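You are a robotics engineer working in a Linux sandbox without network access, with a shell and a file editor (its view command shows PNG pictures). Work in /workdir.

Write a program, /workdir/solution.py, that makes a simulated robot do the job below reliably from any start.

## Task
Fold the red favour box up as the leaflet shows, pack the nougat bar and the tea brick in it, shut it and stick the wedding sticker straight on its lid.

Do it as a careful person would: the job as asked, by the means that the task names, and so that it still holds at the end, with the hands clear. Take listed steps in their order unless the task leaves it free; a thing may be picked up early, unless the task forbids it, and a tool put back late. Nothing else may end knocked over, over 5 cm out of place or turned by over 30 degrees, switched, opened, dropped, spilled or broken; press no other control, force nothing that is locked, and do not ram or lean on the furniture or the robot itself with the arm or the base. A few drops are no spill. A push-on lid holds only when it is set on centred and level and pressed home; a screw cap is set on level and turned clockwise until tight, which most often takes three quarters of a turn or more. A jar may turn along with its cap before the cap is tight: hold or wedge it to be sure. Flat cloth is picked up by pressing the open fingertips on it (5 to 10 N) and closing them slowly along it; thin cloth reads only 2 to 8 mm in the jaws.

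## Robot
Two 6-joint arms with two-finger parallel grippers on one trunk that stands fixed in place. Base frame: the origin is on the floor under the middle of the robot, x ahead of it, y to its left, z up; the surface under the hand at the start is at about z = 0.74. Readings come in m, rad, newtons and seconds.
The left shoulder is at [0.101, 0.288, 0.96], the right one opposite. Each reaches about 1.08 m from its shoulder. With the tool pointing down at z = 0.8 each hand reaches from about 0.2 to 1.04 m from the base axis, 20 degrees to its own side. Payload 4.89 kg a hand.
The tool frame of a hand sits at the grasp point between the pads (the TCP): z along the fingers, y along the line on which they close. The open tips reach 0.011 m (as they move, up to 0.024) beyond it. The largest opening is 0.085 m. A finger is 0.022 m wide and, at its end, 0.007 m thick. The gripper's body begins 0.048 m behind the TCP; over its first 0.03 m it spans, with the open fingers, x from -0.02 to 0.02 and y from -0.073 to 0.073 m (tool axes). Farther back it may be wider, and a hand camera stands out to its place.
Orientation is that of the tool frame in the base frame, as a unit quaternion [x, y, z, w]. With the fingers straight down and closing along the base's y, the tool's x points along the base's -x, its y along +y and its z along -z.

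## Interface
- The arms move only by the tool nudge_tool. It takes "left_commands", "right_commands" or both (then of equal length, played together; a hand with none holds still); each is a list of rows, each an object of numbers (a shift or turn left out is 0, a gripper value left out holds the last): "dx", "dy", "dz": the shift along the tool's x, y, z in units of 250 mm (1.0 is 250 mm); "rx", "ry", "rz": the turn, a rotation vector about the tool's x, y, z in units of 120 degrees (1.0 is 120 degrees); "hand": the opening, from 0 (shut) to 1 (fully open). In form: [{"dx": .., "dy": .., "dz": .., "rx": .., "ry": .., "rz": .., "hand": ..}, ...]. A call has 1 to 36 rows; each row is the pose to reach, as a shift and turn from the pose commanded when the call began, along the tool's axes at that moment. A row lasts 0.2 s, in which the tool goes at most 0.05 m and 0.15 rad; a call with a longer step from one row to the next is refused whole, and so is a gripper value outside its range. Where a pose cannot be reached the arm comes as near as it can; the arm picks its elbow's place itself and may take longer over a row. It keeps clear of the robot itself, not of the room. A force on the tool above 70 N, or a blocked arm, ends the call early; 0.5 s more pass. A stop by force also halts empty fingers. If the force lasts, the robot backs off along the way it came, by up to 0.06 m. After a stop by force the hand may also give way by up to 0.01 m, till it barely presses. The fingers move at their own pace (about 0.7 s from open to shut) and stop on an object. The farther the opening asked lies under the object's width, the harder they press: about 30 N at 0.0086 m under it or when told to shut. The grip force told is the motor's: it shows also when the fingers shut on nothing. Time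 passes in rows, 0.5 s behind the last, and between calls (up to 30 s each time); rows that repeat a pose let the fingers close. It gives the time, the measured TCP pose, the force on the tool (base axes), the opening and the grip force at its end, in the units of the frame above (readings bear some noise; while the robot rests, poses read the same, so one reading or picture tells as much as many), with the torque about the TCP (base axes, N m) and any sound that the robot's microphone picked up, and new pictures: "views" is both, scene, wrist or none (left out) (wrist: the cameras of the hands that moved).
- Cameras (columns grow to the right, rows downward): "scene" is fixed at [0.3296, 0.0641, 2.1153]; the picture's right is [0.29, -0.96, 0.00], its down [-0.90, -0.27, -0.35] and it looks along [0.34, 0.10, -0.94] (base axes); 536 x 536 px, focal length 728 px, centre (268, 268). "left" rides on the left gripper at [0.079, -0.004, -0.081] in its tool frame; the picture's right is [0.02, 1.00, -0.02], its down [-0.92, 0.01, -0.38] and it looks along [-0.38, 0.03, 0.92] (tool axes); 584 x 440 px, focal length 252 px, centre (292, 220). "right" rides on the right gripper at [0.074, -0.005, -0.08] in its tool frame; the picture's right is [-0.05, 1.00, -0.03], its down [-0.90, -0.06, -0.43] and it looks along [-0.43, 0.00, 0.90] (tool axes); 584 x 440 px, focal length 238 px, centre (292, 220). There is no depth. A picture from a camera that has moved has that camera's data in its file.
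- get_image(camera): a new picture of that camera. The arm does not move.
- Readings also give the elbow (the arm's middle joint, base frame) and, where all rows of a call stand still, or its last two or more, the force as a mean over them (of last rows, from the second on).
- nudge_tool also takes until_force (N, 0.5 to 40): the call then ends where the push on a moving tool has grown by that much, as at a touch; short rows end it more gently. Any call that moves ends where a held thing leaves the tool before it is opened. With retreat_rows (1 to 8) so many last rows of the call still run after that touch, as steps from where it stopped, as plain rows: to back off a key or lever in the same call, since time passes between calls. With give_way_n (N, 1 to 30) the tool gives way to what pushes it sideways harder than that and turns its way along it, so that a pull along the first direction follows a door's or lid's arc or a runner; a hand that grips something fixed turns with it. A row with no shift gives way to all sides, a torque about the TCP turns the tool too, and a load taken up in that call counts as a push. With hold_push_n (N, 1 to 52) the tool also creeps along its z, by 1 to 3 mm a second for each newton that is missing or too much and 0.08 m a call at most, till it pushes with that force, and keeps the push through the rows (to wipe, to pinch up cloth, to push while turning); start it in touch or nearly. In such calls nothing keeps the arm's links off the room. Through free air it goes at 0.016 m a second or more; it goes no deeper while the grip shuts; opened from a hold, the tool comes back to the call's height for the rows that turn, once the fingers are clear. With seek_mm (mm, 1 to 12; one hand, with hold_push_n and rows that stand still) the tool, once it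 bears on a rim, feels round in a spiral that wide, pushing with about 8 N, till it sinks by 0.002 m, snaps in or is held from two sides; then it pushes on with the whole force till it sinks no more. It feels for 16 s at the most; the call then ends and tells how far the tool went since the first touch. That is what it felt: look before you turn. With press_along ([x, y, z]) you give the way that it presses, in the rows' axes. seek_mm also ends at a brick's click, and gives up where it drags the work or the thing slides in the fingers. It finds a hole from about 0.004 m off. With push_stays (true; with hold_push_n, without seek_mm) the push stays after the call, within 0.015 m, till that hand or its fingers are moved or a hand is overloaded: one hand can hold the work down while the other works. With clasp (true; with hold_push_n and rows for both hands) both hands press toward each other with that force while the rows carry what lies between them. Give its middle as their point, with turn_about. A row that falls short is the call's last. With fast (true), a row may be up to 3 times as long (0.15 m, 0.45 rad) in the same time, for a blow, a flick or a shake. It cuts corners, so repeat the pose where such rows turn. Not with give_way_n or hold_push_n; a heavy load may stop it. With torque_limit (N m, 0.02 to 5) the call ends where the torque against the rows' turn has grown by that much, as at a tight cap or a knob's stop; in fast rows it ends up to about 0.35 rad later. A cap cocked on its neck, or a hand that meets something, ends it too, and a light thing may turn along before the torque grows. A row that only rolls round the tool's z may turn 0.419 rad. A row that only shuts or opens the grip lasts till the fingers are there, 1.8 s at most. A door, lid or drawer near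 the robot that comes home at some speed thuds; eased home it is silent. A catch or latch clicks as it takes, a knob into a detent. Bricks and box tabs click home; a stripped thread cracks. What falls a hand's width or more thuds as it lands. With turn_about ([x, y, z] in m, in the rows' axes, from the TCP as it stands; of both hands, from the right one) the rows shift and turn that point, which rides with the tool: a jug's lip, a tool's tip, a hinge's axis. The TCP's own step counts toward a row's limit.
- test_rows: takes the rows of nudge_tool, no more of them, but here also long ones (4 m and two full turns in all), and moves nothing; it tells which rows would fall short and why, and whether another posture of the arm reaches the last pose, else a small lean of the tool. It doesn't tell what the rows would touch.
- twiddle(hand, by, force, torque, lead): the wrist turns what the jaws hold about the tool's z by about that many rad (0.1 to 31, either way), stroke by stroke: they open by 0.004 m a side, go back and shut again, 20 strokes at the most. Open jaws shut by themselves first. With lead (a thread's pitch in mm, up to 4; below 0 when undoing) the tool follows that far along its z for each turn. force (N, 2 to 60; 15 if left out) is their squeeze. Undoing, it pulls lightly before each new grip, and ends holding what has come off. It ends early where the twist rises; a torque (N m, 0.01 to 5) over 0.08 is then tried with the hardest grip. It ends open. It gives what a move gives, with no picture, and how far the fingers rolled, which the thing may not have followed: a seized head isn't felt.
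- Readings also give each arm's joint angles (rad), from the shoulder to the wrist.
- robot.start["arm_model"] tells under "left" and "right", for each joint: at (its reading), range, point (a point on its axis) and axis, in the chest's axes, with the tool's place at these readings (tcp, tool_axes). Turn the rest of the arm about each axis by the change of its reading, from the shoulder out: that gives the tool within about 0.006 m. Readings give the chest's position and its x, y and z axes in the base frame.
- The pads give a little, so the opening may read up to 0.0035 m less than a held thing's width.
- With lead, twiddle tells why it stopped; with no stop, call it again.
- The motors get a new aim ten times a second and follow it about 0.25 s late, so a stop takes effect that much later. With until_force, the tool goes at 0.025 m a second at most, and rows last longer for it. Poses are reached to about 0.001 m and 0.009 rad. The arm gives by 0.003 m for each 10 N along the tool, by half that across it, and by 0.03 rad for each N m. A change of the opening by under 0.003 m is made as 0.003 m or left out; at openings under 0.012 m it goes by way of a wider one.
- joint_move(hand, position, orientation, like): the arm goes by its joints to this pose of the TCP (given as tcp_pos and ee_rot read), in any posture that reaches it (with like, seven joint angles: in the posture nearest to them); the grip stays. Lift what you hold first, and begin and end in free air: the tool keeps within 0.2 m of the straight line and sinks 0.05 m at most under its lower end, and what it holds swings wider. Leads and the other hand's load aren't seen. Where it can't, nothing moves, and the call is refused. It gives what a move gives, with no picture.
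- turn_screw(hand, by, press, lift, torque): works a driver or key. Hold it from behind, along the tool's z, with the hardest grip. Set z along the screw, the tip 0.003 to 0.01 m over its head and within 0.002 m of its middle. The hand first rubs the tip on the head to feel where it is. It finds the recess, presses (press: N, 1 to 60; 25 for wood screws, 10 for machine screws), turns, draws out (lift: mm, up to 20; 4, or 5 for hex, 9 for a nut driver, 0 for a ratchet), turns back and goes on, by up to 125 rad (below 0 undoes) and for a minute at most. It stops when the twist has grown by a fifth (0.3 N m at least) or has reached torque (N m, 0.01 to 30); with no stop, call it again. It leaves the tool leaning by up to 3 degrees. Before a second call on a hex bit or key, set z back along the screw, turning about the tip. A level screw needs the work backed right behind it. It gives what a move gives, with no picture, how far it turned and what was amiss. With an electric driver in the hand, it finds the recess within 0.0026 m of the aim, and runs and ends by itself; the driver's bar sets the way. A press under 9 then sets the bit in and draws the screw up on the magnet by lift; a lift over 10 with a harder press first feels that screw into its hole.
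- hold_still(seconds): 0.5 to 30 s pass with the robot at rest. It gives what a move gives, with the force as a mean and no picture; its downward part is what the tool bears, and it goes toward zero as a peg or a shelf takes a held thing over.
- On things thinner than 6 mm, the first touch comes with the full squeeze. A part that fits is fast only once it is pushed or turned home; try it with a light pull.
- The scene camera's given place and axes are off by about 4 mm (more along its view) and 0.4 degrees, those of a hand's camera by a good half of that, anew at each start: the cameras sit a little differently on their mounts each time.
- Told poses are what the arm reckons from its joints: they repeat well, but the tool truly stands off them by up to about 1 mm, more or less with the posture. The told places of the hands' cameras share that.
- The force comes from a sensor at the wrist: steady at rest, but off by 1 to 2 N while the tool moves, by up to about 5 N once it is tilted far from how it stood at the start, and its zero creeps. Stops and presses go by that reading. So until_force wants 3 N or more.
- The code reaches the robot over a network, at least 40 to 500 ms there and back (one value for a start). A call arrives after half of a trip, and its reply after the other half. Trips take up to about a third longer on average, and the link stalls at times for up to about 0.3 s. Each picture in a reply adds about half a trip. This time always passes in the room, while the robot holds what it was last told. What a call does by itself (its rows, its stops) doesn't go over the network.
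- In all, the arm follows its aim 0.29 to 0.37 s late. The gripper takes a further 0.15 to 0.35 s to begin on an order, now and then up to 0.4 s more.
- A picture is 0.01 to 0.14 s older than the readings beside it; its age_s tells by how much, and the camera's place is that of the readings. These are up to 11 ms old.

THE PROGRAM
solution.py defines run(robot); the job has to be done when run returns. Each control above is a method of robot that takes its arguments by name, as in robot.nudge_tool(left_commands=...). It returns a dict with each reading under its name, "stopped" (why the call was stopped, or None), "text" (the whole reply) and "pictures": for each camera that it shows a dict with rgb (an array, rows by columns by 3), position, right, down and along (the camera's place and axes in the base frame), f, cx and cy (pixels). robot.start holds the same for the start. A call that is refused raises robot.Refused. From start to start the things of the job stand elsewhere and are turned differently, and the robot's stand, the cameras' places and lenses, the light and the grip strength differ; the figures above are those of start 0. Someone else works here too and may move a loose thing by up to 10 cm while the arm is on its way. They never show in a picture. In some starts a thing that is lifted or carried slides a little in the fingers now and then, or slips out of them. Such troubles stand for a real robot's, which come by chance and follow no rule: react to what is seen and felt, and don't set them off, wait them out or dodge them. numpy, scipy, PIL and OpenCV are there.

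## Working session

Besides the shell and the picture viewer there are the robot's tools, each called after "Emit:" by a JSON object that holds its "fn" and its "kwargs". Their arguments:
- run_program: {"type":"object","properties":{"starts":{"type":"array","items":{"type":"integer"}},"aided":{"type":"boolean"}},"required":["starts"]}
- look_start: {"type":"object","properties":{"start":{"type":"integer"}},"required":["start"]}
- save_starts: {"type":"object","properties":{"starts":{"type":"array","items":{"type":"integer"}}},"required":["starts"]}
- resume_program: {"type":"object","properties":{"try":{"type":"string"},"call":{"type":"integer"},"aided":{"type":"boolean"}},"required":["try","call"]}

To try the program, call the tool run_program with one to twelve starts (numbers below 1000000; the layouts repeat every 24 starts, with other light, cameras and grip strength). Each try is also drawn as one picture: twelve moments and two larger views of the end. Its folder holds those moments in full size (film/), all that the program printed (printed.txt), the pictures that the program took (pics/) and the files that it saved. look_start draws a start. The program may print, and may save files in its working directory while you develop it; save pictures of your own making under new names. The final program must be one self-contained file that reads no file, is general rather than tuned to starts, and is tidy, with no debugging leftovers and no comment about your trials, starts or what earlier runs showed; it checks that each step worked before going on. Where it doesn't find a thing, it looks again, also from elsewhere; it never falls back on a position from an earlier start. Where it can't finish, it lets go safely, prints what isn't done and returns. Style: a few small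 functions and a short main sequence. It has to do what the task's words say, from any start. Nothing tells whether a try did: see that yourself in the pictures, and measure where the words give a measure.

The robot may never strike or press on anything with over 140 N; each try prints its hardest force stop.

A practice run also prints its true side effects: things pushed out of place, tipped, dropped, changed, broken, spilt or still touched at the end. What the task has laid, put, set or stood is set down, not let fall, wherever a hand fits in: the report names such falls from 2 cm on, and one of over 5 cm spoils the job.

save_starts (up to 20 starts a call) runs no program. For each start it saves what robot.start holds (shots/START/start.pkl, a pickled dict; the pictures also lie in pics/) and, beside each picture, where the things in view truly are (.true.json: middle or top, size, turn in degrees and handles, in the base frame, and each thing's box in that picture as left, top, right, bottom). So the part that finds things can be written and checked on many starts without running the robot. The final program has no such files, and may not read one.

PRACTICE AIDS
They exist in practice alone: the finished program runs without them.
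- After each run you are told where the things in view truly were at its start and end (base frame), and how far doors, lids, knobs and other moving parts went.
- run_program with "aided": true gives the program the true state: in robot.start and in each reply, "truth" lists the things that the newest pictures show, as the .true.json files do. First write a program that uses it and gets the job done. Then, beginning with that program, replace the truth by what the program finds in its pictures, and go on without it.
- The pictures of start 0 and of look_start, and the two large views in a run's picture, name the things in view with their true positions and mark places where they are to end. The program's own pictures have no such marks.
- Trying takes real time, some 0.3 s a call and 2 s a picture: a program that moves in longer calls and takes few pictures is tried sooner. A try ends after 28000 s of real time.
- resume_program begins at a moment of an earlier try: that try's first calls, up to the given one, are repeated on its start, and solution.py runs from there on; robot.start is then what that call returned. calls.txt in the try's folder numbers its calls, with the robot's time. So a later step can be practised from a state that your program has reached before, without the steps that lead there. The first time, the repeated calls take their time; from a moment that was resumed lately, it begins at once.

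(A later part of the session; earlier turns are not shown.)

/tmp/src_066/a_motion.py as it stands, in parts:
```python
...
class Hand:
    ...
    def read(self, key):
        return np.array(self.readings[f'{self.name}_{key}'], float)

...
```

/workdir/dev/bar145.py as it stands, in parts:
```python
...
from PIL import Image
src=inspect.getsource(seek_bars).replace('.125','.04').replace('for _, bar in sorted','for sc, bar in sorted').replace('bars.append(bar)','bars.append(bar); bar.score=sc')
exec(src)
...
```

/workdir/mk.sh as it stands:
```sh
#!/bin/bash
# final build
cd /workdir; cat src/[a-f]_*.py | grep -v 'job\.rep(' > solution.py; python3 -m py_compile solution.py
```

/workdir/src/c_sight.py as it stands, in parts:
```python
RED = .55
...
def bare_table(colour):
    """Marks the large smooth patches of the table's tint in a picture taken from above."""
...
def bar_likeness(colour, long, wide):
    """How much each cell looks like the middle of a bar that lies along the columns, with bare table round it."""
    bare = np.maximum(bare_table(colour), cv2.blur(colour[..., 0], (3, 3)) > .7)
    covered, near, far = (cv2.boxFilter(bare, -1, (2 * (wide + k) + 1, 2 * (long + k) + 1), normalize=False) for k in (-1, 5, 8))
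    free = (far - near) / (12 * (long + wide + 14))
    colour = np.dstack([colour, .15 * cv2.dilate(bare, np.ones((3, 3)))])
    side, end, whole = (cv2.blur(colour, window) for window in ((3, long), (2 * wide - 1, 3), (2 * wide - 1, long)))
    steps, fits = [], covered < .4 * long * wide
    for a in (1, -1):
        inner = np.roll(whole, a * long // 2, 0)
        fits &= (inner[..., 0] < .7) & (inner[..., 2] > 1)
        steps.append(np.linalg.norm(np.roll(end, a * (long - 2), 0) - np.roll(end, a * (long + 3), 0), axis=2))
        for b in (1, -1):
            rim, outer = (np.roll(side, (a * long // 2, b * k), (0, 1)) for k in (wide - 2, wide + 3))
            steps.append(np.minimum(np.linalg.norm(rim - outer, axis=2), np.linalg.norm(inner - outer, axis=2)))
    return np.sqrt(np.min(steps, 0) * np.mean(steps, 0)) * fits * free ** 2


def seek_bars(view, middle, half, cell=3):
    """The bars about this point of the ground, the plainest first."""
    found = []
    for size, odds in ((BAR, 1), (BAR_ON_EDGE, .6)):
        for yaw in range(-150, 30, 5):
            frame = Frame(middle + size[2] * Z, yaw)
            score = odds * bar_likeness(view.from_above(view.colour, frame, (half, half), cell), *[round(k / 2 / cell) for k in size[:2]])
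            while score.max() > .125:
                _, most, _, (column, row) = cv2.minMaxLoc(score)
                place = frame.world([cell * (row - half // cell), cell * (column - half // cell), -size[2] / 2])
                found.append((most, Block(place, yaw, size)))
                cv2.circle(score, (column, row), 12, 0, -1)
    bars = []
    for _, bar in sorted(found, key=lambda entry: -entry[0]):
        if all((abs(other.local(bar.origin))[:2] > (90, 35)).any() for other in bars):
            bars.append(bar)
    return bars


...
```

```bash
cd /workdir && python3 - <<'E'
p='/workdir/src/c_sight.py'
s=open(p).read()
a=s.index('    bare = np.maximum(bare_table(colour)'); b=s.index('    colour = np.dstack([colour, .15')
s=s[:a]+'''    def cells(mask, margin):
        return cv2.boxFilter(mask, -1, (2 * (wide + margin) + 1, 2 * (long + margin) + 1), normalize=False)

    table, redness = bare_table(colour), cv2.blur(colour[..., 0], (3, 3))
    bare, ground = np.maximum(table, redness > .7), np.maximum(table, redness > RED)
    free = (cells(ground, 8) - cells(ground, 5)) / (12 * (long + wide + 14))
'''+s[b:]
s=s.replace('steps, fits = [], covered < .4 * long * wide','steps, fits = [], cells(bare, -1) < .4 * long * wide').replace('score.max() > .125','score.max() > .115')
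open(p,'w').write(s)
E
./mk.sh; python3 /tmp/b2.py; sed -i "s/replace('.125'/replace('.115'/" dev/bar145.py; python3 dev/bar145.py | head -3
```

```text
n 109 [(0.146, 1023), (0.149, 15), (0.149, 1047), (0.15, 1026), (0.167, 39), (0.177, 18), (0.178, 145), (0.184, 37), (0.184, 1060), (0.186, 1002), (0.192, 1074), (0.193, 28), (0.204, 1033), (0.207, 1036)]
t 99 [(0.212, 35), (0.225, 20), (0.236, 1009), (0.24, 33), (0.257, 1057), (0.257, 1065), (0.268, 39), (0.269, 1066), (0.278, 1040), (0.285, 1033), (0.296, 1043), (0.298, 11), (0.298, 1069), (0.299, 1000)]
false [(0.085, 1033), (0.086, 15), (0.089, 1005), (0.092, 1050), (0.094, 1069), (0.098, 1046), (0.098, 1073), (0.105, 1067), (0.143, 1036), (0.154, 1021)] on edge []
028_scene [([801.0, 142.0], 25, 42, 0.429), ([1032.0, 58.0], 25, 42, 0.174), ([765.0, -515.0], -5, 42, 0.097), ([1087.0, -426.0], -100, 42, 0.054)]
037_left [([791.0, 142.0], 20, 42, 0.337), ([1030.0, 47.0], 15, 42, 0.08), ([830.0, -476.0], -85, 20, 0.078), ([827.0, -202.0], -85, 20, 0.064), ([829.0, -362.0], -85, 20, 0.064)]
042_left [([796.0, 138.0], 20, 42, 0.502), ([1032.0, 48.0], 20, 42, 0.114), ([985.0, 82.0], 20, 20, 0.05)]
```

Emit:
{"fn": "run_program", "kwargs": {"starts": [145,1033,1063,1000,1023,1026,1036,1021,1019]}}

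```text
start 145: the program ran to its end; ended at 1062 s after 494 calls; force stops 0; side effects: none; picture: runs/083_start145/film.png
truly, at the start (base frame, m): red favour box middle [0.739, -0.2, 0.733], turned -84.0 degrees; nougat bar middle [1.026, 0.049, 0.742], turned -157.0 degrees; red favour box inside top [0.744, -0.199, 0.735], turned -84.0 degrees; tea brick middle [0.793, 0.138, 0.742], turned -158.0 degrees; wedding sticker middle [0.715, -0.544, 0.806], turned -118.0 degrees; red favour box left inner wall middle [0.717, 0.001, 0.733], turned to 0.0 degrees (shut 90.0, open 0.0); red favour box left wall top middle [0.721, -0.034, 0.733], turned to 0.0 degrees (shut 90.0, open 0.0); red favour box left front ear middle [0.639, -0.09, 0.733], turned to -0.0 degrees (shut 90.0, open 0.0); red favour box left outer wall middle [0.725, -0.069, 0.733], turned to -0.0 degrees (shut 90.0, open 0.0); red favour box right front ear middle [0.665, -0.329, 0.733], turned to -0.0 degrees (shut 90.0, open 0.0); red favour box left back ear middle [0.813, -0.07, 0.733], turned to 0.0 degrees (shut 90.0, open 0.0); red favour box front wall middle [0.651, -0.21, 0.733], turned to 0.0 degrees (shut 90.0, open 0.0); red favour box right outer wall middle [0.754, -0.33, 0.733], turned to -0.0 degrees (shut 90.0, open 0.0); red favour box right wall top middle [0.758, -0.366, 0.733], turned to 0.0 degrees (shut 90.0, open 0.0); red favour box right inner wall middle [0.761, -0.401, 0.733], turned to 0.0 degrees (shut 90.0, open 0.0); red favour box left lid wing middle [0.903, -0.069, 0.733], turned to 0.0 degrees (shut 90.0, open 0.0)
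truly, at the end (base frame, m): wedding sticker middle [0.712, -0.199, 0.797], turned -92.0 degrees; red favour box right wall top middle [0.708, -0.273, 0.798], turned to 86.9 degrees (shut 90.0, open 0.0); red favour box right outer wall middle [0.708, -0.277, 0.766], turned to 89.6 degrees (shut 90.0, open 0.0); red favour box right inner wall middle [0.708, -0.27, 0.766], turned to 92.5 degrees (shut 90.0, open 0.0); red favour box right lid wing middle [0.71, -0.265, 0.771], turned to 90.2 degrees (shut 90.0, open 0.0); red favour box front wall middle [0.655, -0.175, 0.765], turned to 89.4 degrees (shut 90.0, open 0.0); red favour box tuck flap middle [0.658, -0.175, 0.764], turned to 88.1 degrees (shut 90.0, open 0.0); red favour box lid middle [0.713, -0.178, 0.795], turned to 91.5 degrees (shut 90.0, open 0.0); label feeder middle [0.755, -0.565, 0.769], turned -118.0 degrees
truly, parts that move: red favour box left inner wall turns from 90 (shut) to 0 (open) degrees: 0 at the start, 0 to 107.8 on the way, 87.4 at the end; red favour box left wall top turns from 90 (shut) to 0 (open) degrees: 0 at the start, -3.1 to 97.1 on the way, 92 at the end; red favour box left front ear turns from 90 (shut) to 0 (open) degrees: -0 at the start, -27.4 to 136.6 on the way, 89.5 at the end; red favour box left outer wall turns from 90 (shut) to 0 (open) degrees: -0 at the start, -0.8 to 90.4 on the way, 89.6 at the end; red favour box right front ear turns from 90 (shut) to 0 (open) degrees: -0 at the start, -27.4 to 140.2 on the way, 89.5 at the end; red favour box left back ear turns from 90 (shut) to 0 (open) degrees: 0 at the start, -27.8 to 152.1 on the way, 89.5 at the end; red favour box front wall turns from 90 (shut) to 0 (open) degrees: 0 at the start, -18.6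 to 147.9 on the way, 89.4 at the end; red favour box right outer wall turns from 90 (shut) to 0 (open) degrees: -0 at the start, -0 to 92.2 on the way, 89.6 at the end
The box is folded, packed and shut, and the sticker is on its lid.

start 1033: the program ran to its end; ended at 1203 s after 554 calls; force stops 0; side effects: none; picture: runs/083_start1033/film.png
truly, at the start (base frame, m): red favour box middle [0.739, -0.2, 0.733], turned -84.0 degrees; nougat bar middle [1.026, 0.049, 0.742], turned -157.0 degrees; red favour box inside top [0.744, -0.199, 0.735], turned -84.0 degrees; tea brick middle [0.793, 0.138, 0.742], turned -158.0 degrees; wedding sticker middle [0.715, -0.544, 0.806], turned -118.0 degrees; red favour box right front ear middle [0.665, -0.329, 0.733], turned to -0.0 degrees (shut 90.0, open 0.0); red favour box right wall top middle [0.758, -0.366, 0.733], turned to 0.0 degrees (shut 90.0, open 0.0); red favour box right outer wall middle [0.754, -0.33, 0.733], turned to -0.0 degrees (shut 90.0, open 0.0); red favour box right inner wall middle [0.761, -0.401, 0.733], turned to 0.0 degrees (shut 90.0, open 0.0); red favour box front wall middle [0.651, -0.21, 0.733], turned to 0.0 degrees (shut 90.0, open 0.0); label feeder middle [0.755, -0.565, 0.769], turned -118.0 degrees; red favour box right back ear middle [0.84, -0.31, 0.733], turned to 0.0 degrees (shut 90.0, open 0.0); red favour box left front ear middle [0.639, -0.09, 0.733], turned to -0.0 degrees (shut 90.0, open 0.0); red favour box back wall middle [0.828, -0.19, 0.733], turned to -0.0 degrees (shut 90.0, open 0.0); red favour box left inner wall middle [0.717, 0.001, 0.733], turned to 0.0 degrees (shut 90.0, open 0.0); red favour box left wall top middle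 [0.721, -0.034, 0.733], turned to 0.0 degrees (shut 90.0, open 0.0)
truly, at the end (base frame, m): red favour box middle [0.74, -0.167, 0.733], turned -97.0 degrees; nougat bar middle [0.774, -0.17, 0.745], turned 83.0 degrees; red favour box inside top [0.744, -0.167, 0.735], turned -97.0 degrees; tea brick middle [0.734, -0.146, 0.745], turned 83.0 degrees; wedding sticker middle [0.715, -0.544, 0.806], turned -118.0 degrees; red favour box tuck flap middle [0.848, -0.179, 0.913], turned to 62.4 degrees (shut 90.0, open 0.0); red favour box right lid wing middle [0.799, -0.262, 0.857], turned to 89.8 degrees (shut 90.0, open 0.0); red favour box lid middle [0.829, -0.177, 0.843], turned to -35.2 degrees (shut 90.0, open 0.0); red favour box left lid wing middle [0.82, -0.088, 0.857], turned to 90.2 degrees (shut 90.0, open 0.0); red favour box right wall top middle [0.728, -0.262, 0.798], turned to 89.8 degrees (shut 90.0, open 0.0); red favour box left wall top middle [0.751, -0.071, 0.797], turned to 92.2 degrees (shut 90.0, open 0.0); red favour box right outer wall middle [0.728, -0.265, 0.766], turned to 89.6 degrees (shut 90.0, open 0.0); red favour box right inner wall middle [0.729, -0.258, 0.766], turned to 89.6 degrees (shut 90.0, open 0.0); red favour box right front ear middle [0.696, -0.258, 0.764], turned to 89.5 degrees (shut 90.0, open 0.0); red favour box right back ear middle [0.76, -0.265, 0.764], turned to 89.5 degrees (shut 90.0, open 0.0); red favour box front wall middle [0.683, -0.16, 0.765], turned to 89.7 degrees (shut 90.0, open 0.0)
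truly, parts that move: red favour box right front ear turns from 90 (shut) to 0 (open) degrees: -0 at the start, -27.1 to 139.7 on the way, 89.5 at the end; red favour box right wall top turns from 90 (shut) to 0 (open) degrees: 0 at the start, -3 to 91.4 on the way, 89.8 at the end; red favour box right outer wall turns from 90 (shut) to 0 (open) degrees: -0 at the start, -0 to 92 on the way, 89.6 at the end; red favour box right inner wall turns from 90 (shut) to 0 (open) degrees: 0 at the start, 0 to 110.5 on the way, 89.6 at the end; red favour box front wall turns from 90 (shut) to 0 (open) degrees: 0 at the start, -18.6 to 147.8 on the way, 89.7 at the end; red favour box right back ear turns from 90 (shut) to 0 (open) degrees: 0 at the start, -27.8 to 153.8 on the way, 89.5 at the end; red favour box left front ear turns from 90 (shut) to 0 (open) degrees: -0 at the start, -27.1 to 140.3 on the way, 89.5 at the end; red favour box back wall turns from 90 (shut) to 0 (open) degrees: -0 at the start, -0 to 148.2 on the way, 89.5 at the end
Stopped: the bars are not both in the box. Not done: packing the bars, shutting the lid, putting the sticker on, parking the hands.

start 1063: the program ran to its end; ended at 1124 s after 494 calls; force stops 0; side effects: none; picture: runs/083_start1063/film.png
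truly, at the start (base frame, m): red favour box middle [0.735, -0.068, 0.747], turned -97.0 degrees; nougat bar middle [0.741, 0.25, 0.756], turned -3.0 degrees; red favour box inside top [0.739, -0.068, 0.749], turned -97.0 degrees; tea brick middle [0.901, 0.233, 0.756], turned 99.0 degrees; wedding sticker middle [0.998, -0.313, 0.82], turned -71.0 degrees; red favour box right front ear middle [0.629, -0.174, 0.747], turned to -0.0 degrees (shut 90.0, open 0.0); red favour box front wall middle [0.643, -0.056, 0.747], turned to 0.0 degrees (shut 90.0, open 0.0); red favour box right outer wall middle [0.718, -0.196, 0.747], turned to -0.0 degrees (shut 90.0, open 0.0); red favour box right wall top middle [0.714, -0.233, 0.747], turned to 0.0 degrees (shut 90.0, open 0.0); red favour box right inner wall middle [0.709, -0.269, 0.747], turned to 0.0 degrees (shut 90.0, open 0.0); red favour box left inner wall middle [0.76, 0.134, 0.747], turned to 0.0 degrees (shut 90.0, open 0.0); red favour box left wall top middle [0.755, 0.098, 0.747], turned to 0.0 degrees (shut 90.0, open 0.0); red favour box left front ear middle [0.659, 0.062, 0.747], turned to -0.0 degrees (shut 90.0, open 0.0); red favour box right back ear middle [0.81, -0.197, 0.747], turned to 0.0 degrees (shut 90.0, open 0.0); red favour box left outer wall middle [0.751, 0.061, 0.747], turned to -0.0 degrees (shut 90.0, open 0.0); red favour box back wall middle [0.827, -0.079, 0.747], turned to -0.0 degrees (shut 90.0, open 0.0)
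truly, at the end (base frame, m): wedding sticker middle [0.725, -0.093, 0.814], turned -88.0 degrees; red favour box right wall top middle [0.728, -0.165, 0.814], turned to 91.7 degrees (shut 90.0, open 0.0); red favour box right outer wall middle [0.728, -0.168, 0.781], turned to 89.6 degrees (shut 90.0, open 0.0); red favour box right inner wall middle [0.728, -0.161, 0.781], turned to 87.7 degrees (shut 90.0, open 0.0); red favour box right lid wing middle [0.729, -0.157, 0.787], turned to 90.4 degrees (shut 90.0, open 0.0)
truly, parts that move: red favour box right front ear turns from 90 (shut) to 0 (open) degrees: -0 at the start, -27.8 to 140.8 on the way, 89.5 at the end; red favour box front wall turns from 90 (shut) to 0 (open) degrees: 0 at the start, -19 to 148.4 on the way, 89.4 at the end; red favour box right outer wall turns from 90 (shut) to 0 (open) degrees: -0 at the start, -0.8 to 90.4 on the way, 89.6 at the end; red favour box right wall top turns from 90 (shut) to 0 (open) degrees: 0 at the start, -3.2 to 94.4 on the way, 91.7 at the end; red favour box right inner wall turns from 90 (shut) to 0 (open) degrees: 0 at the start, 0 to 106.9 on the way, 87.7 at the end; red favour box left inner wall turns from 90 (shut) to 0 (open) degrees: 0 at the start, 0 to 116.3 on the way, 95.9 at the end; red favour box left wall top turns from 90 (shut) to 0 (open) degrees: 0 at the start, -3.3 to 87.7 on the way, 83.5 at the end; red favour box left front ear turns from 90 (shut) to 0 (open) degrees: -0 at the start, -27.8 to 136.4 on the way, 89.5 at the end
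The box is folded, packed and shut, and the sticker is on its lid.

start 1000: the program ran to its end; ended at 1084 s after 484 calls; force stops 0; side effects: none; picture: runs/083_start1000/film.png
truly, at the start (base frame, m): red favour box middle [0.708, 0.178, 0.747], turned -89.0 degrees; nougat bar middle [0.696, 0.559, 0.755], turned -104.0 degrees; red favour box inside top [0.712, 0.178, 0.748], turned -89.0 degrees; tea brick middle [0.838, 0.501, 0.755], turned 172.0 degrees; wedding sticker middle [0.844, -0.121, 0.82], turned -81.0 degrees; red favour box right inner wall middle [0.711, -0.011, 0.747], turned to 0.0 degrees (shut 90.0, open 0.0); red favour box right wall top middle [0.71, 0.021, 0.747], turned to 0.0 degrees (shut 90.0, open 0.0); red favour box right front ear middle [0.627, 0.061, 0.747], turned to -0.0 degrees (shut 90.0, open 0.0); red favour box right outer wall middle [0.71, 0.053, 0.747], turned to -0.0 degrees (shut 90.0, open 0.0); red favour box right back ear middle [0.792, 0.063, 0.747], turned to 0.0 degrees (shut 90.0, open 0.0); red favour box left front ear middle [0.624, 0.293, 0.747], turned to -0.0 degrees (shut 90.0, open 0.0); label feeder middle [0.889, -0.113, 0.783], turned -81.0 degrees; red favour box front wall middle [0.625, 0.177, 0.747], turned to 0.0 degrees (shut 90.0, open 0.0); red favour box left inner wall middle [0.705, 0.367, 0.747], turned to 0.0 degrees (shut 90.0, open 0.0); red favour box left wall top middle [0.706, 0.335, 0.747], turned to 0.0 degrees (shut 90.0, open 0.0); red favour box right lid wing middle [0.875, 0.075, 0.747], turned to 0.0 degrees (shut 90.0, open 0.0)
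truly, at the end (base frame, m): wedding sticker middle [0.685, 0.199, 0.805], turned -89.0 degrees; red favour box left wall top middle [0.675, 0.312, 0.805], turned to 91.3 degrees (shut 90.0, open 0.0); red favour box left outer wall middle [0.675, 0.315, 0.776], turned to 89.5 degrees (shut 90.0, open 0.0); red favour box left inner wall middle [0.675, 0.308, 0.776], turned to 88.0 degrees (shut 90.0, open 0.0); red favour box front wall middle [0.625, 0.217, 0.776], turned to 89.4 degrees (shut 90.0, open 0.0); red favour box tuck flap middle [0.628, 0.217, 0.775], turned to 88.1 degrees (shut 90.0, open 0.0); red favour box lid middle [0.681, 0.22, 0.803], turned to 91.5 degrees (shut 90.0, open 0.0); red favour box back wall middle [0.734, 0.223, 0.776], turned to 91.0 degrees (shut 90.0, open 0.0); red favour box right wall top middle [0.685, 0.128, 0.805], turned to 92.5 degrees (shut 90.0, open 0.0); red favour box right lid wing middle [0.686, 0.136, 0.782], turned to 89.8 degrees (shut 90.0, open 0.0); red favour box right inner wall middle [0.685, 0.131, 0.776], turned to 86.8 degrees (shut 90.0, open 0.0); red favour box right outer wall middle [0.685, 0.124, 0.776], turned to 89.5 degrees (shut 90.0, open 0.0)
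truly, parts that move: red favour box right inner wall turns from 90 (shut) to 0 (open) degrees: 0 at the start, 0 to 106.6 on the way, 86.8 at the end; red favour box right wall top turns from 90 (shut) to 0 (open) degrees: 0 at the start, -3 to 98.7 on the way, 92.5 at the end; red favour box right front ear turns from 90 (shut) to 0 (open) degrees: -0 at the start, -26.4 to 138.9 on the way, 89.5 at the end; red favour box right outer wall turns from 90 (shut) to 0 (open) degrees: -0 at the start, -0.8 to 90.5 on the way, 89.5 at the end; red favour box right back ear turns from 90 (shut) to 0 (open) degrees: 0 at the start, -27.8 to 153.3 on the way, 89.5 at the end; red favour box left front ear turns from 90 (shut) to 0 (open) degrees: -0 at the start, -26.4 to 138.2 on the way, 89.5 at the end; red favour box front wall turns from 90 (shut) to 0 (open) degrees: 0 at the start, -19.2 to 147.6 on the way, 89.4 at the end; red favour box left inner wall turns from 90 (shut) to 0 (open) degrees: 0 at the start, 0 to 109.9 on the way, 88 at the end
The box is folded, packed and shut, and the sticker is on its lid.

start 1023: the program ran to its end; ended at 1117 s after 480 calls; force stops 0; side effects: none; picture: runs/083_start1023/film.png
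truly, at the start (base frame, m): red favour box middle [0.763, 0.123, 0.736], turned -84.0 degrees; nougat bar middle [0.833, 0.36, 0.744], turned 98.0 degrees; red favour box inside top [0.768, 0.124, 0.737], turned -84.0 degrees; tea brick middle [0.702, 0.414, 0.744], turned -162.0 degrees; wedding sticker middle [0.985, -0.273, 0.809], turned -71.0 degrees; red favour box left inner wall middle [0.742, 0.32, 0.736], turned to 0.0 degrees (shut 90.0, open 0.0); red favour box left wall top middle [0.745, 0.286, 0.736], turned to 0.0 degrees (shut 90.0, open 0.0); red favour box right front ear middle [0.689, -0.006, 0.736], turned to -0.0 degrees (shut 90.0, open 0.0); red favour box left front ear middle [0.663, 0.233, 0.736], turned to -0.0 degrees (shut 90.0, open 0.0); red favour box left outer wall middle [0.749, 0.252, 0.736], turned to -0.0 degrees (shut 90.0, open 0.0); red favour box right inner wall middle [0.785, -0.074, 0.736], turned to 0.0 degrees (shut 90.0, open 0.0); red favour box right wall top middle [0.781, -0.04, 0.736], turned to 0.0 degrees (shut 90.0, open 0.0); red favour box right outer wall middle [0.778, -0.006, 0.736], turned to -0.0 degrees (shut 90.0, open 0.0); red favour box front wall middle [0.675, 0.113, 0.736], turned to 0.0 degrees (shut 90.0, open 0.0); red favour box left back ear middle [0.838, 0.252, 0.736], turned to 0.0 degrees (shut 90.0, open 0.0); red favour box right back ear middle [0.864, 0.013, 0.736], turned to 0.0 degrees (shut 90.0, open 0.0)
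truly, at the end (base frame, m): wedding sticker middle [0.708, 0.087, 0.798], turned -84.0 degrees; red favour box left wall top middle [0.691, 0.201, 0.798], turned to 87.4 degrees (shut 90.0, open 0.0); red favour box left inner wall middle [0.691, 0.198, 0.768], turned to 91.9 degrees (shut 90.0, open 0.0); red favour box front wall middle [0.642, 0.101, 0.767], turned to 89.4 degrees (shut 90.0, open 0.0); red favour box tuck flap middle [0.645, 0.101, 0.766], turned to 88.1 degrees (shut 90.0, open 0.0)
truly, parts that move: red favour box left inner wall turns from 90 (shut) to 0 (open) degrees: 0 at the start, 0 to 114.5 on the way, 91.9 at the end; red favour box left wall top turns from 90 (shut) to 0 (open) degrees: 0 at the start, -3.4 to 89.9 on the way, 87.4 at the end; red favour box right front ear turns from 90 (shut) to 0 (open) degrees: -0 at the start, -27.6 to 138.6 on the way, 89.5 at the end; red favour box left front ear turns from 90 (shut) to 0 (open) degrees: -0 at the start, -27.6 to 137.3 on the way, 89.5 at the end; red favour box left outer wall turns from 90 (shut) to 0 (open) degrees: -0 at the start, -0 to 92.2 on the way, 89.6 at the end; red favour box right inner wall turns from 90 (shut) to 0 (open) degrees: 0 at the start, 0 to 107.5 on the way, 87.2 at the end; red favour box right wall top turns from 90 (shut) to 0 (open) degrees: 0 at the start, -3 to 94.7 on the way, 92.2 at the end; red favour box right outer wall turns from 90 (shut) to 0 (open) degrees: -0 at the start, -0.9 to 90.4 on the way, 89.6 at the end
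The box is folded, packed and shut, and the sticker is on its lid.

start 1026: the program ran to its end; ended at 1050 s after 478 calls; force stops 0; side effects: none; picture: runs/083_start1026/film.png
truly, at the start (base frame, m): red favour box middle [0.739, 0.118, 0.742], turned -98.0 degrees; nougat bar middle [0.9, 0.279, 0.75], turned -34.0 degrees; red favour box inside top [0.744, 0.118, 0.743], turned -98.0 degrees; tea brick middle [1.047, 0.233, 0.75], turned 124.0 degrees; wedding sticker middle [0.794, -0.247, 0.815], turned -132.0 degrees; red favour box left inner wall middle [0.763, 0.302, 0.742], turned to 0.0 degrees (shut 90.0, open 0.0); red favour box left wall top middle [0.759, 0.271, 0.742], turned to 0.0 degrees (shut 90.0, open 0.0); red favour box left front ear middle [0.67, 0.243, 0.742], turned to -0.0 degrees (shut 90.0, open 0.0); red favour box left outer wall middle [0.755, 0.239, 0.742], turned to -0.0 degrees (shut 90.0, open 0.0); red favour box left back ear middle [0.838, 0.221, 0.742], turned to 0.0 degrees (shut 90.0, open 0.0); red favour box right inner wall middle [0.715, -0.065, 0.742], turned to 0.0 degrees (shut 90.0, open 0.0); red favour box right front ear middle [0.64, 0.016, 0.742], turned to -0.0 degrees (shut 90.0, open 0.0); red favour box front wall middle [0.654, 0.13, 0.742], turned to -0.0 degrees (shut 90.0, open 0.0); red favour box right wall top middle [0.719, -0.034, 0.742], turned to 0.0 degrees (shut 90.0, open 0.0); red favour box right outer wall middle [0.723, -0.002, 0.742], turned to -0.0 degrees (shut 90.0, open 0.0); red favour box back wall middle [0.825, 0.107, 0.742], turned to -0.0 degrees (shut 90.0, open 0.0)
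truly, at the end (base frame, m): wedding sticker middle [0.741, 0.088, 0.799], turned -96.0 degrees; red favour box left wall top middle [0.747, 0.197, 0.799], turned to 90.8 degrees (shut 90.0, open 0.0); red favour box front wall middle [0.682, 0.113, 0.77], turned to 89.4 degrees (shut 90.0, open 0.0)
truly, parts that move: red favour box left inner wall turns from 90 (shut) to 0 (open) degrees: 0 at the start, 0 to 110.8 on the way, 88.5 at the end; red favour box left wall top turns from 90 (shut) to 0 (open) degrees: 0 at the start, -2.9 to 93.4 on the way, 90.8 at the end; red favour box left front ear turns from 90 (shut) to 0 (open) degrees: -0 at the start, -25.7 to 139.4 on the way, 89.5 at the end; red favour box left outer wall turns from 90 (shut) to 0 (open) degrees: -0 at the start, -0.1 to 92 on the way, 89.5 at the end; red favour box left back ear turns from 90 (shut) to 0 (open) degrees: 0 at the start, -27 to 152.4 on the way, 89.5 at the end; red favour box right inner wall turns from 90 (shut) to 0 (open) degrees: 0 at the start, 0 to 109.3 on the way, 87.8 at the end; red favour box right front ear turns from 90 (shut) to 0 (open) degrees: -0 at the start, -25.7 to 138.4 on the way, 89.5 at the end; red favour box front wall turns from 90 (shut) to 0 (open) degrees: -0 at the start, -19.5 to 147.3 on the way, 89.4 at the end
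The box is folded, packed and shut, and the sticker is on its lid.

start 1036: the program ran to its end; ended at 1069 s after 475 calls; force stops 0; side effects: none; picture: runs/083_start1036/film.png
truly, at the start (base frame, m): red favour box middle [0.708, -0.11, 0.735], turned -98.0 degrees; nougat bar middle [0.883, 0.161, 0.744], turned -127.0 degrees; red favour box inside top [0.712, -0.111, 0.737], turned -98.0 degrees; tea brick middle [0.821, 0.261, 0.744], turned 17.0 degrees; wedding sticker middle [0.964, -0.321, 0.808], turned -86.0 degrees; red favour box right front ear middle [0.607, -0.211, 0.735], turned to -0.0 degrees (shut 90.0, open 0.0); red favour box right outer wall middle [0.69, -0.237, 0.735], turned to -0.0 degrees (shut 90.0, open 0.0); red favour box right wall top middle [0.684, -0.273, 0.735], turned to 0.0 degrees (shut 90.0, open 0.0); red favour box right inner wall middle [0.679, -0.309, 0.735], turned to 0.0 degrees (shut 90.0, open 0.0); red favour box front wall middle [0.623, -0.098, 0.735], turned to -0.0 degrees (shut 90.0, open 0.0); red favour box right back ear middle [0.776, -0.236, 0.735], turned to 0.0 degrees (shut 90.0, open 0.0); red favour box left inner wall middle [0.737, 0.088, 0.735], turned to 0.0 degrees (shut 90.0, open 0.0); red favour box back wall middle [0.794, -0.123, 0.735], turned to -0.0 degrees (shut 90.0, open 0.0); red favour box left wall top middle [0.732, 0.052, 0.735], turned to 0.0 degrees (shut 90.0, open 0.0); red favour box left front ear middle [0.64, 0.016, 0.735], turned to -0.0 degrees (shut 90.0, open 0.0); red favour box right lid wing middle [0.863, -0.242, 0.735], turned to 0.0 degrees (shut 90.0, open 0.0)
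truly, at the end (base frame, m): wedding sticker middle [0.711, -0.132, 0.802], turned -93.0 degrees; red favour box right wall top middle [0.702, -0.202, 0.802], turned to 92.5 degrees (shut 90.0, open 0.0); red favour box right outer wall middle [0.702, -0.205, 0.769], turned to 89.6 degrees (shut 90.0, open 0.0); red favour box right inner wall middle [0.702, -0.198, 0.769], turned to 86.9 degrees (shut 90.0, open 0.0); red favour box right lid wing middle [0.703, -0.193, 0.775], turned to 92.4 degrees (shut 90.0, open 0.0); red favour box front wall middle [0.651, -0.109, 0.768], turned to 89.3 degrees (shut 90.0, open 0.0); red favour box tuck flap middle [0.654, -0.109, 0.767], turned to 88.1 degrees (shut 90.0, open 0.0)
truly, parts that move: red favour box right front ear turns from 90 (shut) to 0 (open) degrees: -0 at the start, -27.6 to 140.5 on the way, 89.5 at the end; red favour box right outer wall turns from 90 (shut) to 0 (open) degrees: -0 at the start, -0.7 to 90.4 on the way, 89.6 at the end; red favour box right wall top turns from 90 (shut) to 0 (open) degrees: 0 at the start, -3.3 to 94.8 on the way, 92.5 at the end; red favour box right inner wall turns from 90 (shut) to 0 (open) degrees: 0 at the start, 0 to 107.8 on the way, 86.9 at the end; red favour box front wall turns from 90 (shut) to 0 (open) degrees: -0 at the start, -19.2 to 148 on the way, 89.3 at the end; red favour box right back ear turns from 90 (shut) to 0 (open) degrees: 0 at the start, -27.3 to 153.4 on the way, 89.5 at the end; red favour box left inner wall turns from 90 (shut) to 0 (open) degrees: 0 at the start, 0 to 111.2 on the way, 94.1 at the end; red favour box back wall turns from 90 (shut) to 0 (open) degrees: -0 at the start, -0 to 147.5 on the way, 91.1 at the end
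The box is folded, packed and shut, and the sticker is on its lid.

start 1021: the program ran to its end; ended at 1087 s after 486 calls; force stops 0; side effects: none; picture: runs/083_start1021/film.png
truly, at the start (base frame, m): red favour box middle [0.739, 0.126, 0.737], turned -67.0 degrees; nougat bar middle [0.833, 0.411, 0.746], turned 89.0 degrees; red favour box inside top [0.743, 0.127, 0.739], turned -67.0 degrees; tea brick middle [0.762, 0.571, 0.746], turned 61.0 degrees; wedding sticker middle [0.975, -0.108, 0.81], turned -62.0 degrees; red favour box right front ear middle [0.709, -0.02, 0.737], turned to -0.0 degrees (shut 90.0, open 0.0); red favour box front wall middle [0.66, 0.091, 0.737], turned to 0.0 degrees (shut 90.0, open 0.0); red favour box left inner wall middle [0.658, 0.314, 0.737], turned to 0.0 degrees (shut 90.0, open 0.0); red favour box right outer wall middle [0.792, 0.003, 0.737], turned to -0.0 degrees (shut 90.0, open 0.0); red favour box right wall top middle [0.807, -0.03, 0.737], turned to 0.0 degrees (shut 90.0, open 0.0); red favour box left wall top middle [0.672, 0.282, 0.737], turned to 0.0 degrees (shut 90.0, open 0.0); red favour box right inner wall middle [0.821, -0.063, 0.737], turned to 0.0 degrees (shut 90.0, open 0.0); red favour box left front ear middle [0.613, 0.204, 0.737], turned to -0.0 degrees (shut 90.0, open 0.0); red favour box left outer wall middle [0.686, 0.249, 0.737], turned to -0.0 degrees (shut 90.0, open 0.0); red favour box left back ear middle [0.769, 0.271, 0.737], turned to 0.0 degrees (shut 90.0, open 0.0); red favour box right back ear middle [0.866, 0.048, 0.737], turned to 0.0 degrees (shut 90.0, open 0.0)
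truly, at the end (base frame, m): wedding sticker middle [0.682, 0.104, 0.802], turned -80.0 degrees; red favour box left wall top middle [0.661, 0.22, 0.803], turned to 86.9 degrees (shut 90.0, open 0.0); red favour box left inner wall middle [0.661, 0.216, 0.771], turned to 92.5 degrees (shut 90.0, open 0.0); red favour box front wall middle [0.625, 0.113, 0.77], turned to 89.3 degrees (shut 90.0, open 0.0); red favour box tuck flap middle [0.628, 0.114, 0.769], turned to 88.1 degrees (shut 90.0, open 0.0); red favour box lid middle [0.679, 0.123, 0.8], turned to 91.5 degrees (shut 90.0, open 0.0)
truly, parts that move: red favour box right front ear turns from 90 (shut) to 0 (open) degrees: -0 at the start, -26.9 to 137.4 on the way, 89.5 at the end; red favour box front wall turns from 90 (shut) to 0 (open) degrees: 0 at the start, -18 to 147.7 on the way, 89.3 at the end; red favour box left inner wall turns from 90 (shut) to 0 (open) degrees: 0 at the start, 0 to 111 on the way, 92.5 at the end; red favour box right outer wall turns from 90 (shut) to 0 (open) degrees: -0 at the start, -0.6 to 90.4 on the way, 89.6 at the end; red favour box right wall top turns from 90 (shut) to 0 (open) degrees: 0 at the start, -3.4 to 94.8 on the way, 92.3 at the end; red favour box left wall top turns from 90 (shut) to 0 (open) degrees: 0 at the start, -3.3 to 89.5 on the way, 86.9 at the end; red favour box right inner wall turns from 90 (shut) to 0 (open) degrees: 0 at the start, 0 to 110 on the way, 87.1 at the end; red favour box left front ear turns from 90 (shut) to 0 (open) degrees: -0 at the start, -26.9 to 137.7 on the way, 89.5 at the end
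The box is folded, packed and shut, and the sticker is on its lid.

start 1019: the program ran to its end; ended at 1191 s after 565 calls; force stops 0; side effects: none; picture: runs/083_start1019/film.png
truly, at the start (base frame, m): red favour box middle [0.747, -0.036, 0.742], turned -71.0 degrees; nougat bar middle [0.863, 0.383, 0.75], turned 95.0 degrees; red favour box inside top [0.75, -0.035, 0.743], turned -71.0 degrees; tea brick middle [0.978, 0.182, 0.75], turned -162.0 degrees; wedding sticker middle [0.754, -0.33, 0.814], turned -86.0 degrees; red favour box left inner wall middle [0.682, 0.149, 0.742], turned to 0.0 degrees (shut 90.0, open 0.0); red favour box left wall top middle [0.693, 0.117, 0.742], turned to 0.0 degrees (shut 90.0, open 0.0); red favour box front wall middle [0.666, -0.064, 0.742], turned to 0.0 degrees (shut 90.0, open 0.0); red favour box left outer wall middle [0.704, 0.085, 0.742], turned to -0.0 degrees (shut 90.0, open 0.0); red favour box right front ear middle [0.706, -0.174, 0.742], turned to -0.0 degrees (shut 90.0, open 0.0); red favour box left front ear middle [0.629, 0.047, 0.742], turned to -0.0 degrees (shut 90.0, open 0.0); red favour box left back ear middle [0.787, 0.102, 0.742], turned to 0.0 degrees (shut 90.0, open 0.0); red favour box right outer wall middle [0.789, -0.157, 0.742], turned to -0.0 degrees (shut 90.0, open 0.0); red favour box right wall top middle [0.8, -0.189, 0.742], turned to 0.0 degrees (shut 90.0, open 0.0); label feeder middle [0.799, -0.327, 0.778], turned -86.0 degrees; red favour box right inner wall middle [0.811, -0.221, 0.742], turned to 0.0 degrees (shut 90.0, open 0.0)
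truly, at the end (base frame, m): red favour box middle [0.723, 0.039, 0.742], turned -85.0 degrees; nougat bar middle [0.754, 0.042, 0.753], turned 94.0 degrees; red favour box inside top [0.727, 0.039, 0.743], turned -85.0 degrees; tea brick middle [0.71, 0.055, 0.753], turned -86.0 degrees; wedding sticker middle [0.754, -0.33, 0.814], turned -86.0 degrees; red favour box tuck flap middle [0.824, 0.047, 0.915], turned to 62.1 degrees (shut 90.0, open 0.0); red favour box right lid wing middle [0.795, -0.04, 0.86], turned to 91.1 degrees (shut 90.0, open 0.0); red favour box lid middle [0.807, 0.046, 0.847], turned to -33.9 degrees (shut 90.0, open 0.0); red favour box left lid wing middle [0.782, 0.13, 0.86], turned to 88.9 degrees (shut 90.0, open 0.0); red favour box right wall top middle [0.73, -0.054, 0.804], turned to 91.9 degrees (shut 90.0, open 0.0); red favour box left wall top middle [0.716, 0.132, 0.804], turned to 87.7 degrees (shut 90.0, open 0.0); red favour box right outer wall middle [0.731, -0.058, 0.773], turned to 89.6 degrees (shut 90.0, open 0.0); red favour box right inner wall middle [0.73, -0.05, 0.773], turned to 87.4 degrees (shut 90.0, open 0.0); red favour box right front ear middle [0.7, -0.057, 0.771], turned to 89.5 degrees (shut 90.0, open 0.0); red favour box right back ear middle [0.761, -0.052, 0.771], turned to 89.5 degrees (shut 90.0, open 0.0); red favour box front wall middle [0.669, 0.035, 0.772], turned to 89.6 degrees (shut 90.0, open 0.0)
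truly, parts that move: red favour box left inner wall turns from 90 (shut) to 0 (open) degrees: 0 at the start, 0 to 110.6 on the way, 91.6 at the end; red favour box left wall top turns from 90 (shut) to 0 (open) degrees: 0 at the start, -3.1 to 90.9 on the way, 87.7 at the end; red favour box front wall turns from 90 (shut) to 0 (open) degrees: 0 at the start, -18.9 to 146.9 on the way, 89.6 at the end; red favour box left outer wall turns from 90 (shut) to 0 (open) degrees: -0 at the start, -0.1 to 91.9 on the way, 89.5 at the end; red favour box right front ear turns from 90 (shut) to 0 (open) degrees: -0 at the start, -24.5 to 140.1 on the way, 89.5 at the end; red favour box left front ear turns from 90 (shut) to 0 (open) degrees: -0 at the start, -24.3 to 139.7 on the way, 89.5 at the end; red favour box left back ear turns from 90 (shut) to 0 (open) degrees: 0 at the start, -27.8 to 156.1 on the way, 89.5 at the end; red favour box right outer wall turns from 90 (shut) to 0 (open) degrees: -0 at the start, -1.2 to 90.4 on the way, 89.6 at the end
Stopped: the bars are not both in the box. Not done: packing the bars, shutting the lid, putting the sticker on, parking the hands.
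```

```bash
cd /workdir && ls && ls src dev && wc -l src/* solution.py && ls runs/083_start1033 && ls runs/083_start1033/pics | tail -60 && cat runs/083_start1033/printed.txt
```

```text
__pycache__
ang.py
aud.sh
brief.py
dev
ed.py
ends.py
hist.py
last.sh
lg.sh
lgs.sh
mk.sh
mkd.sh
mkt.sh
mont.py
off.sh
pics
reg.sh
runs
shots
side.py
solution.py
src
start0
tab.py
v
dev:
bar145.py
bench.py
bench2.py
boxf.py
col.py
dbg.py
e1.py
e2.py
e3.py
e4.py
e5.py
ears.py
f1.py
f2.py
f3.py
f4.py
f5.py
fake.py
k1.py
kin.py
lib0.py
main.py
mm.py
prep.pkl
reg.py
sh.py
spy.py
t.py
t2.py
tb.py
tl.py
tr.py
x.py
x1.py

src:
a_motion.py
b_box.py
c_sight.py
d_fold.py
e_pack.py
f_run.py
   214 src/a_motion.py
    86 src/b_box.py
   480 src/c_sight.py
   559 src/d_fold.py
   214 src/e_pack.py
    28 src/f_run.py
  1569 solution.py
  3150 total
calls.txt
film
film.png
pics
printed.txt
solution.py
393_scene.json
393_scene.png
394_left.json
394_left.png
395_right.json
395_right.png
402_left.json
402_left.png
411_left.json
411_left.png
421_left.json
421_left.png
430_left.json
430_left.png
439_left.json
439_left.png
449_left.json
449_left.png
458_left.json
458_left.png
467_left.json
467_left.png
477_left.json
477_left.png
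486_left.json
486_left.png
495_left.json
495_left.png
504_left.json
504_left.png
514_left.json
514_left.png
517_scene.json
517_scene.png
518_left.json
518_left.png
519_right.json
519_right.png
520_scene.json
520_scene.png
523_left.json
523_left.png
529_scene.json
529_scene.png
530_left.json
530_left.png
531_right.json
531_right.png
542_left.json
542_left.png
551_left.json
551_left.png
560_left.json
560_left.png
570_left.json
570_left.png
579_left.json
579_left.png
588_left.json
588_left.png
Stopped: the bars are not both in the box. Not done: packing the bars, shutting the lid, putting the sticker on, parking the hands.
```

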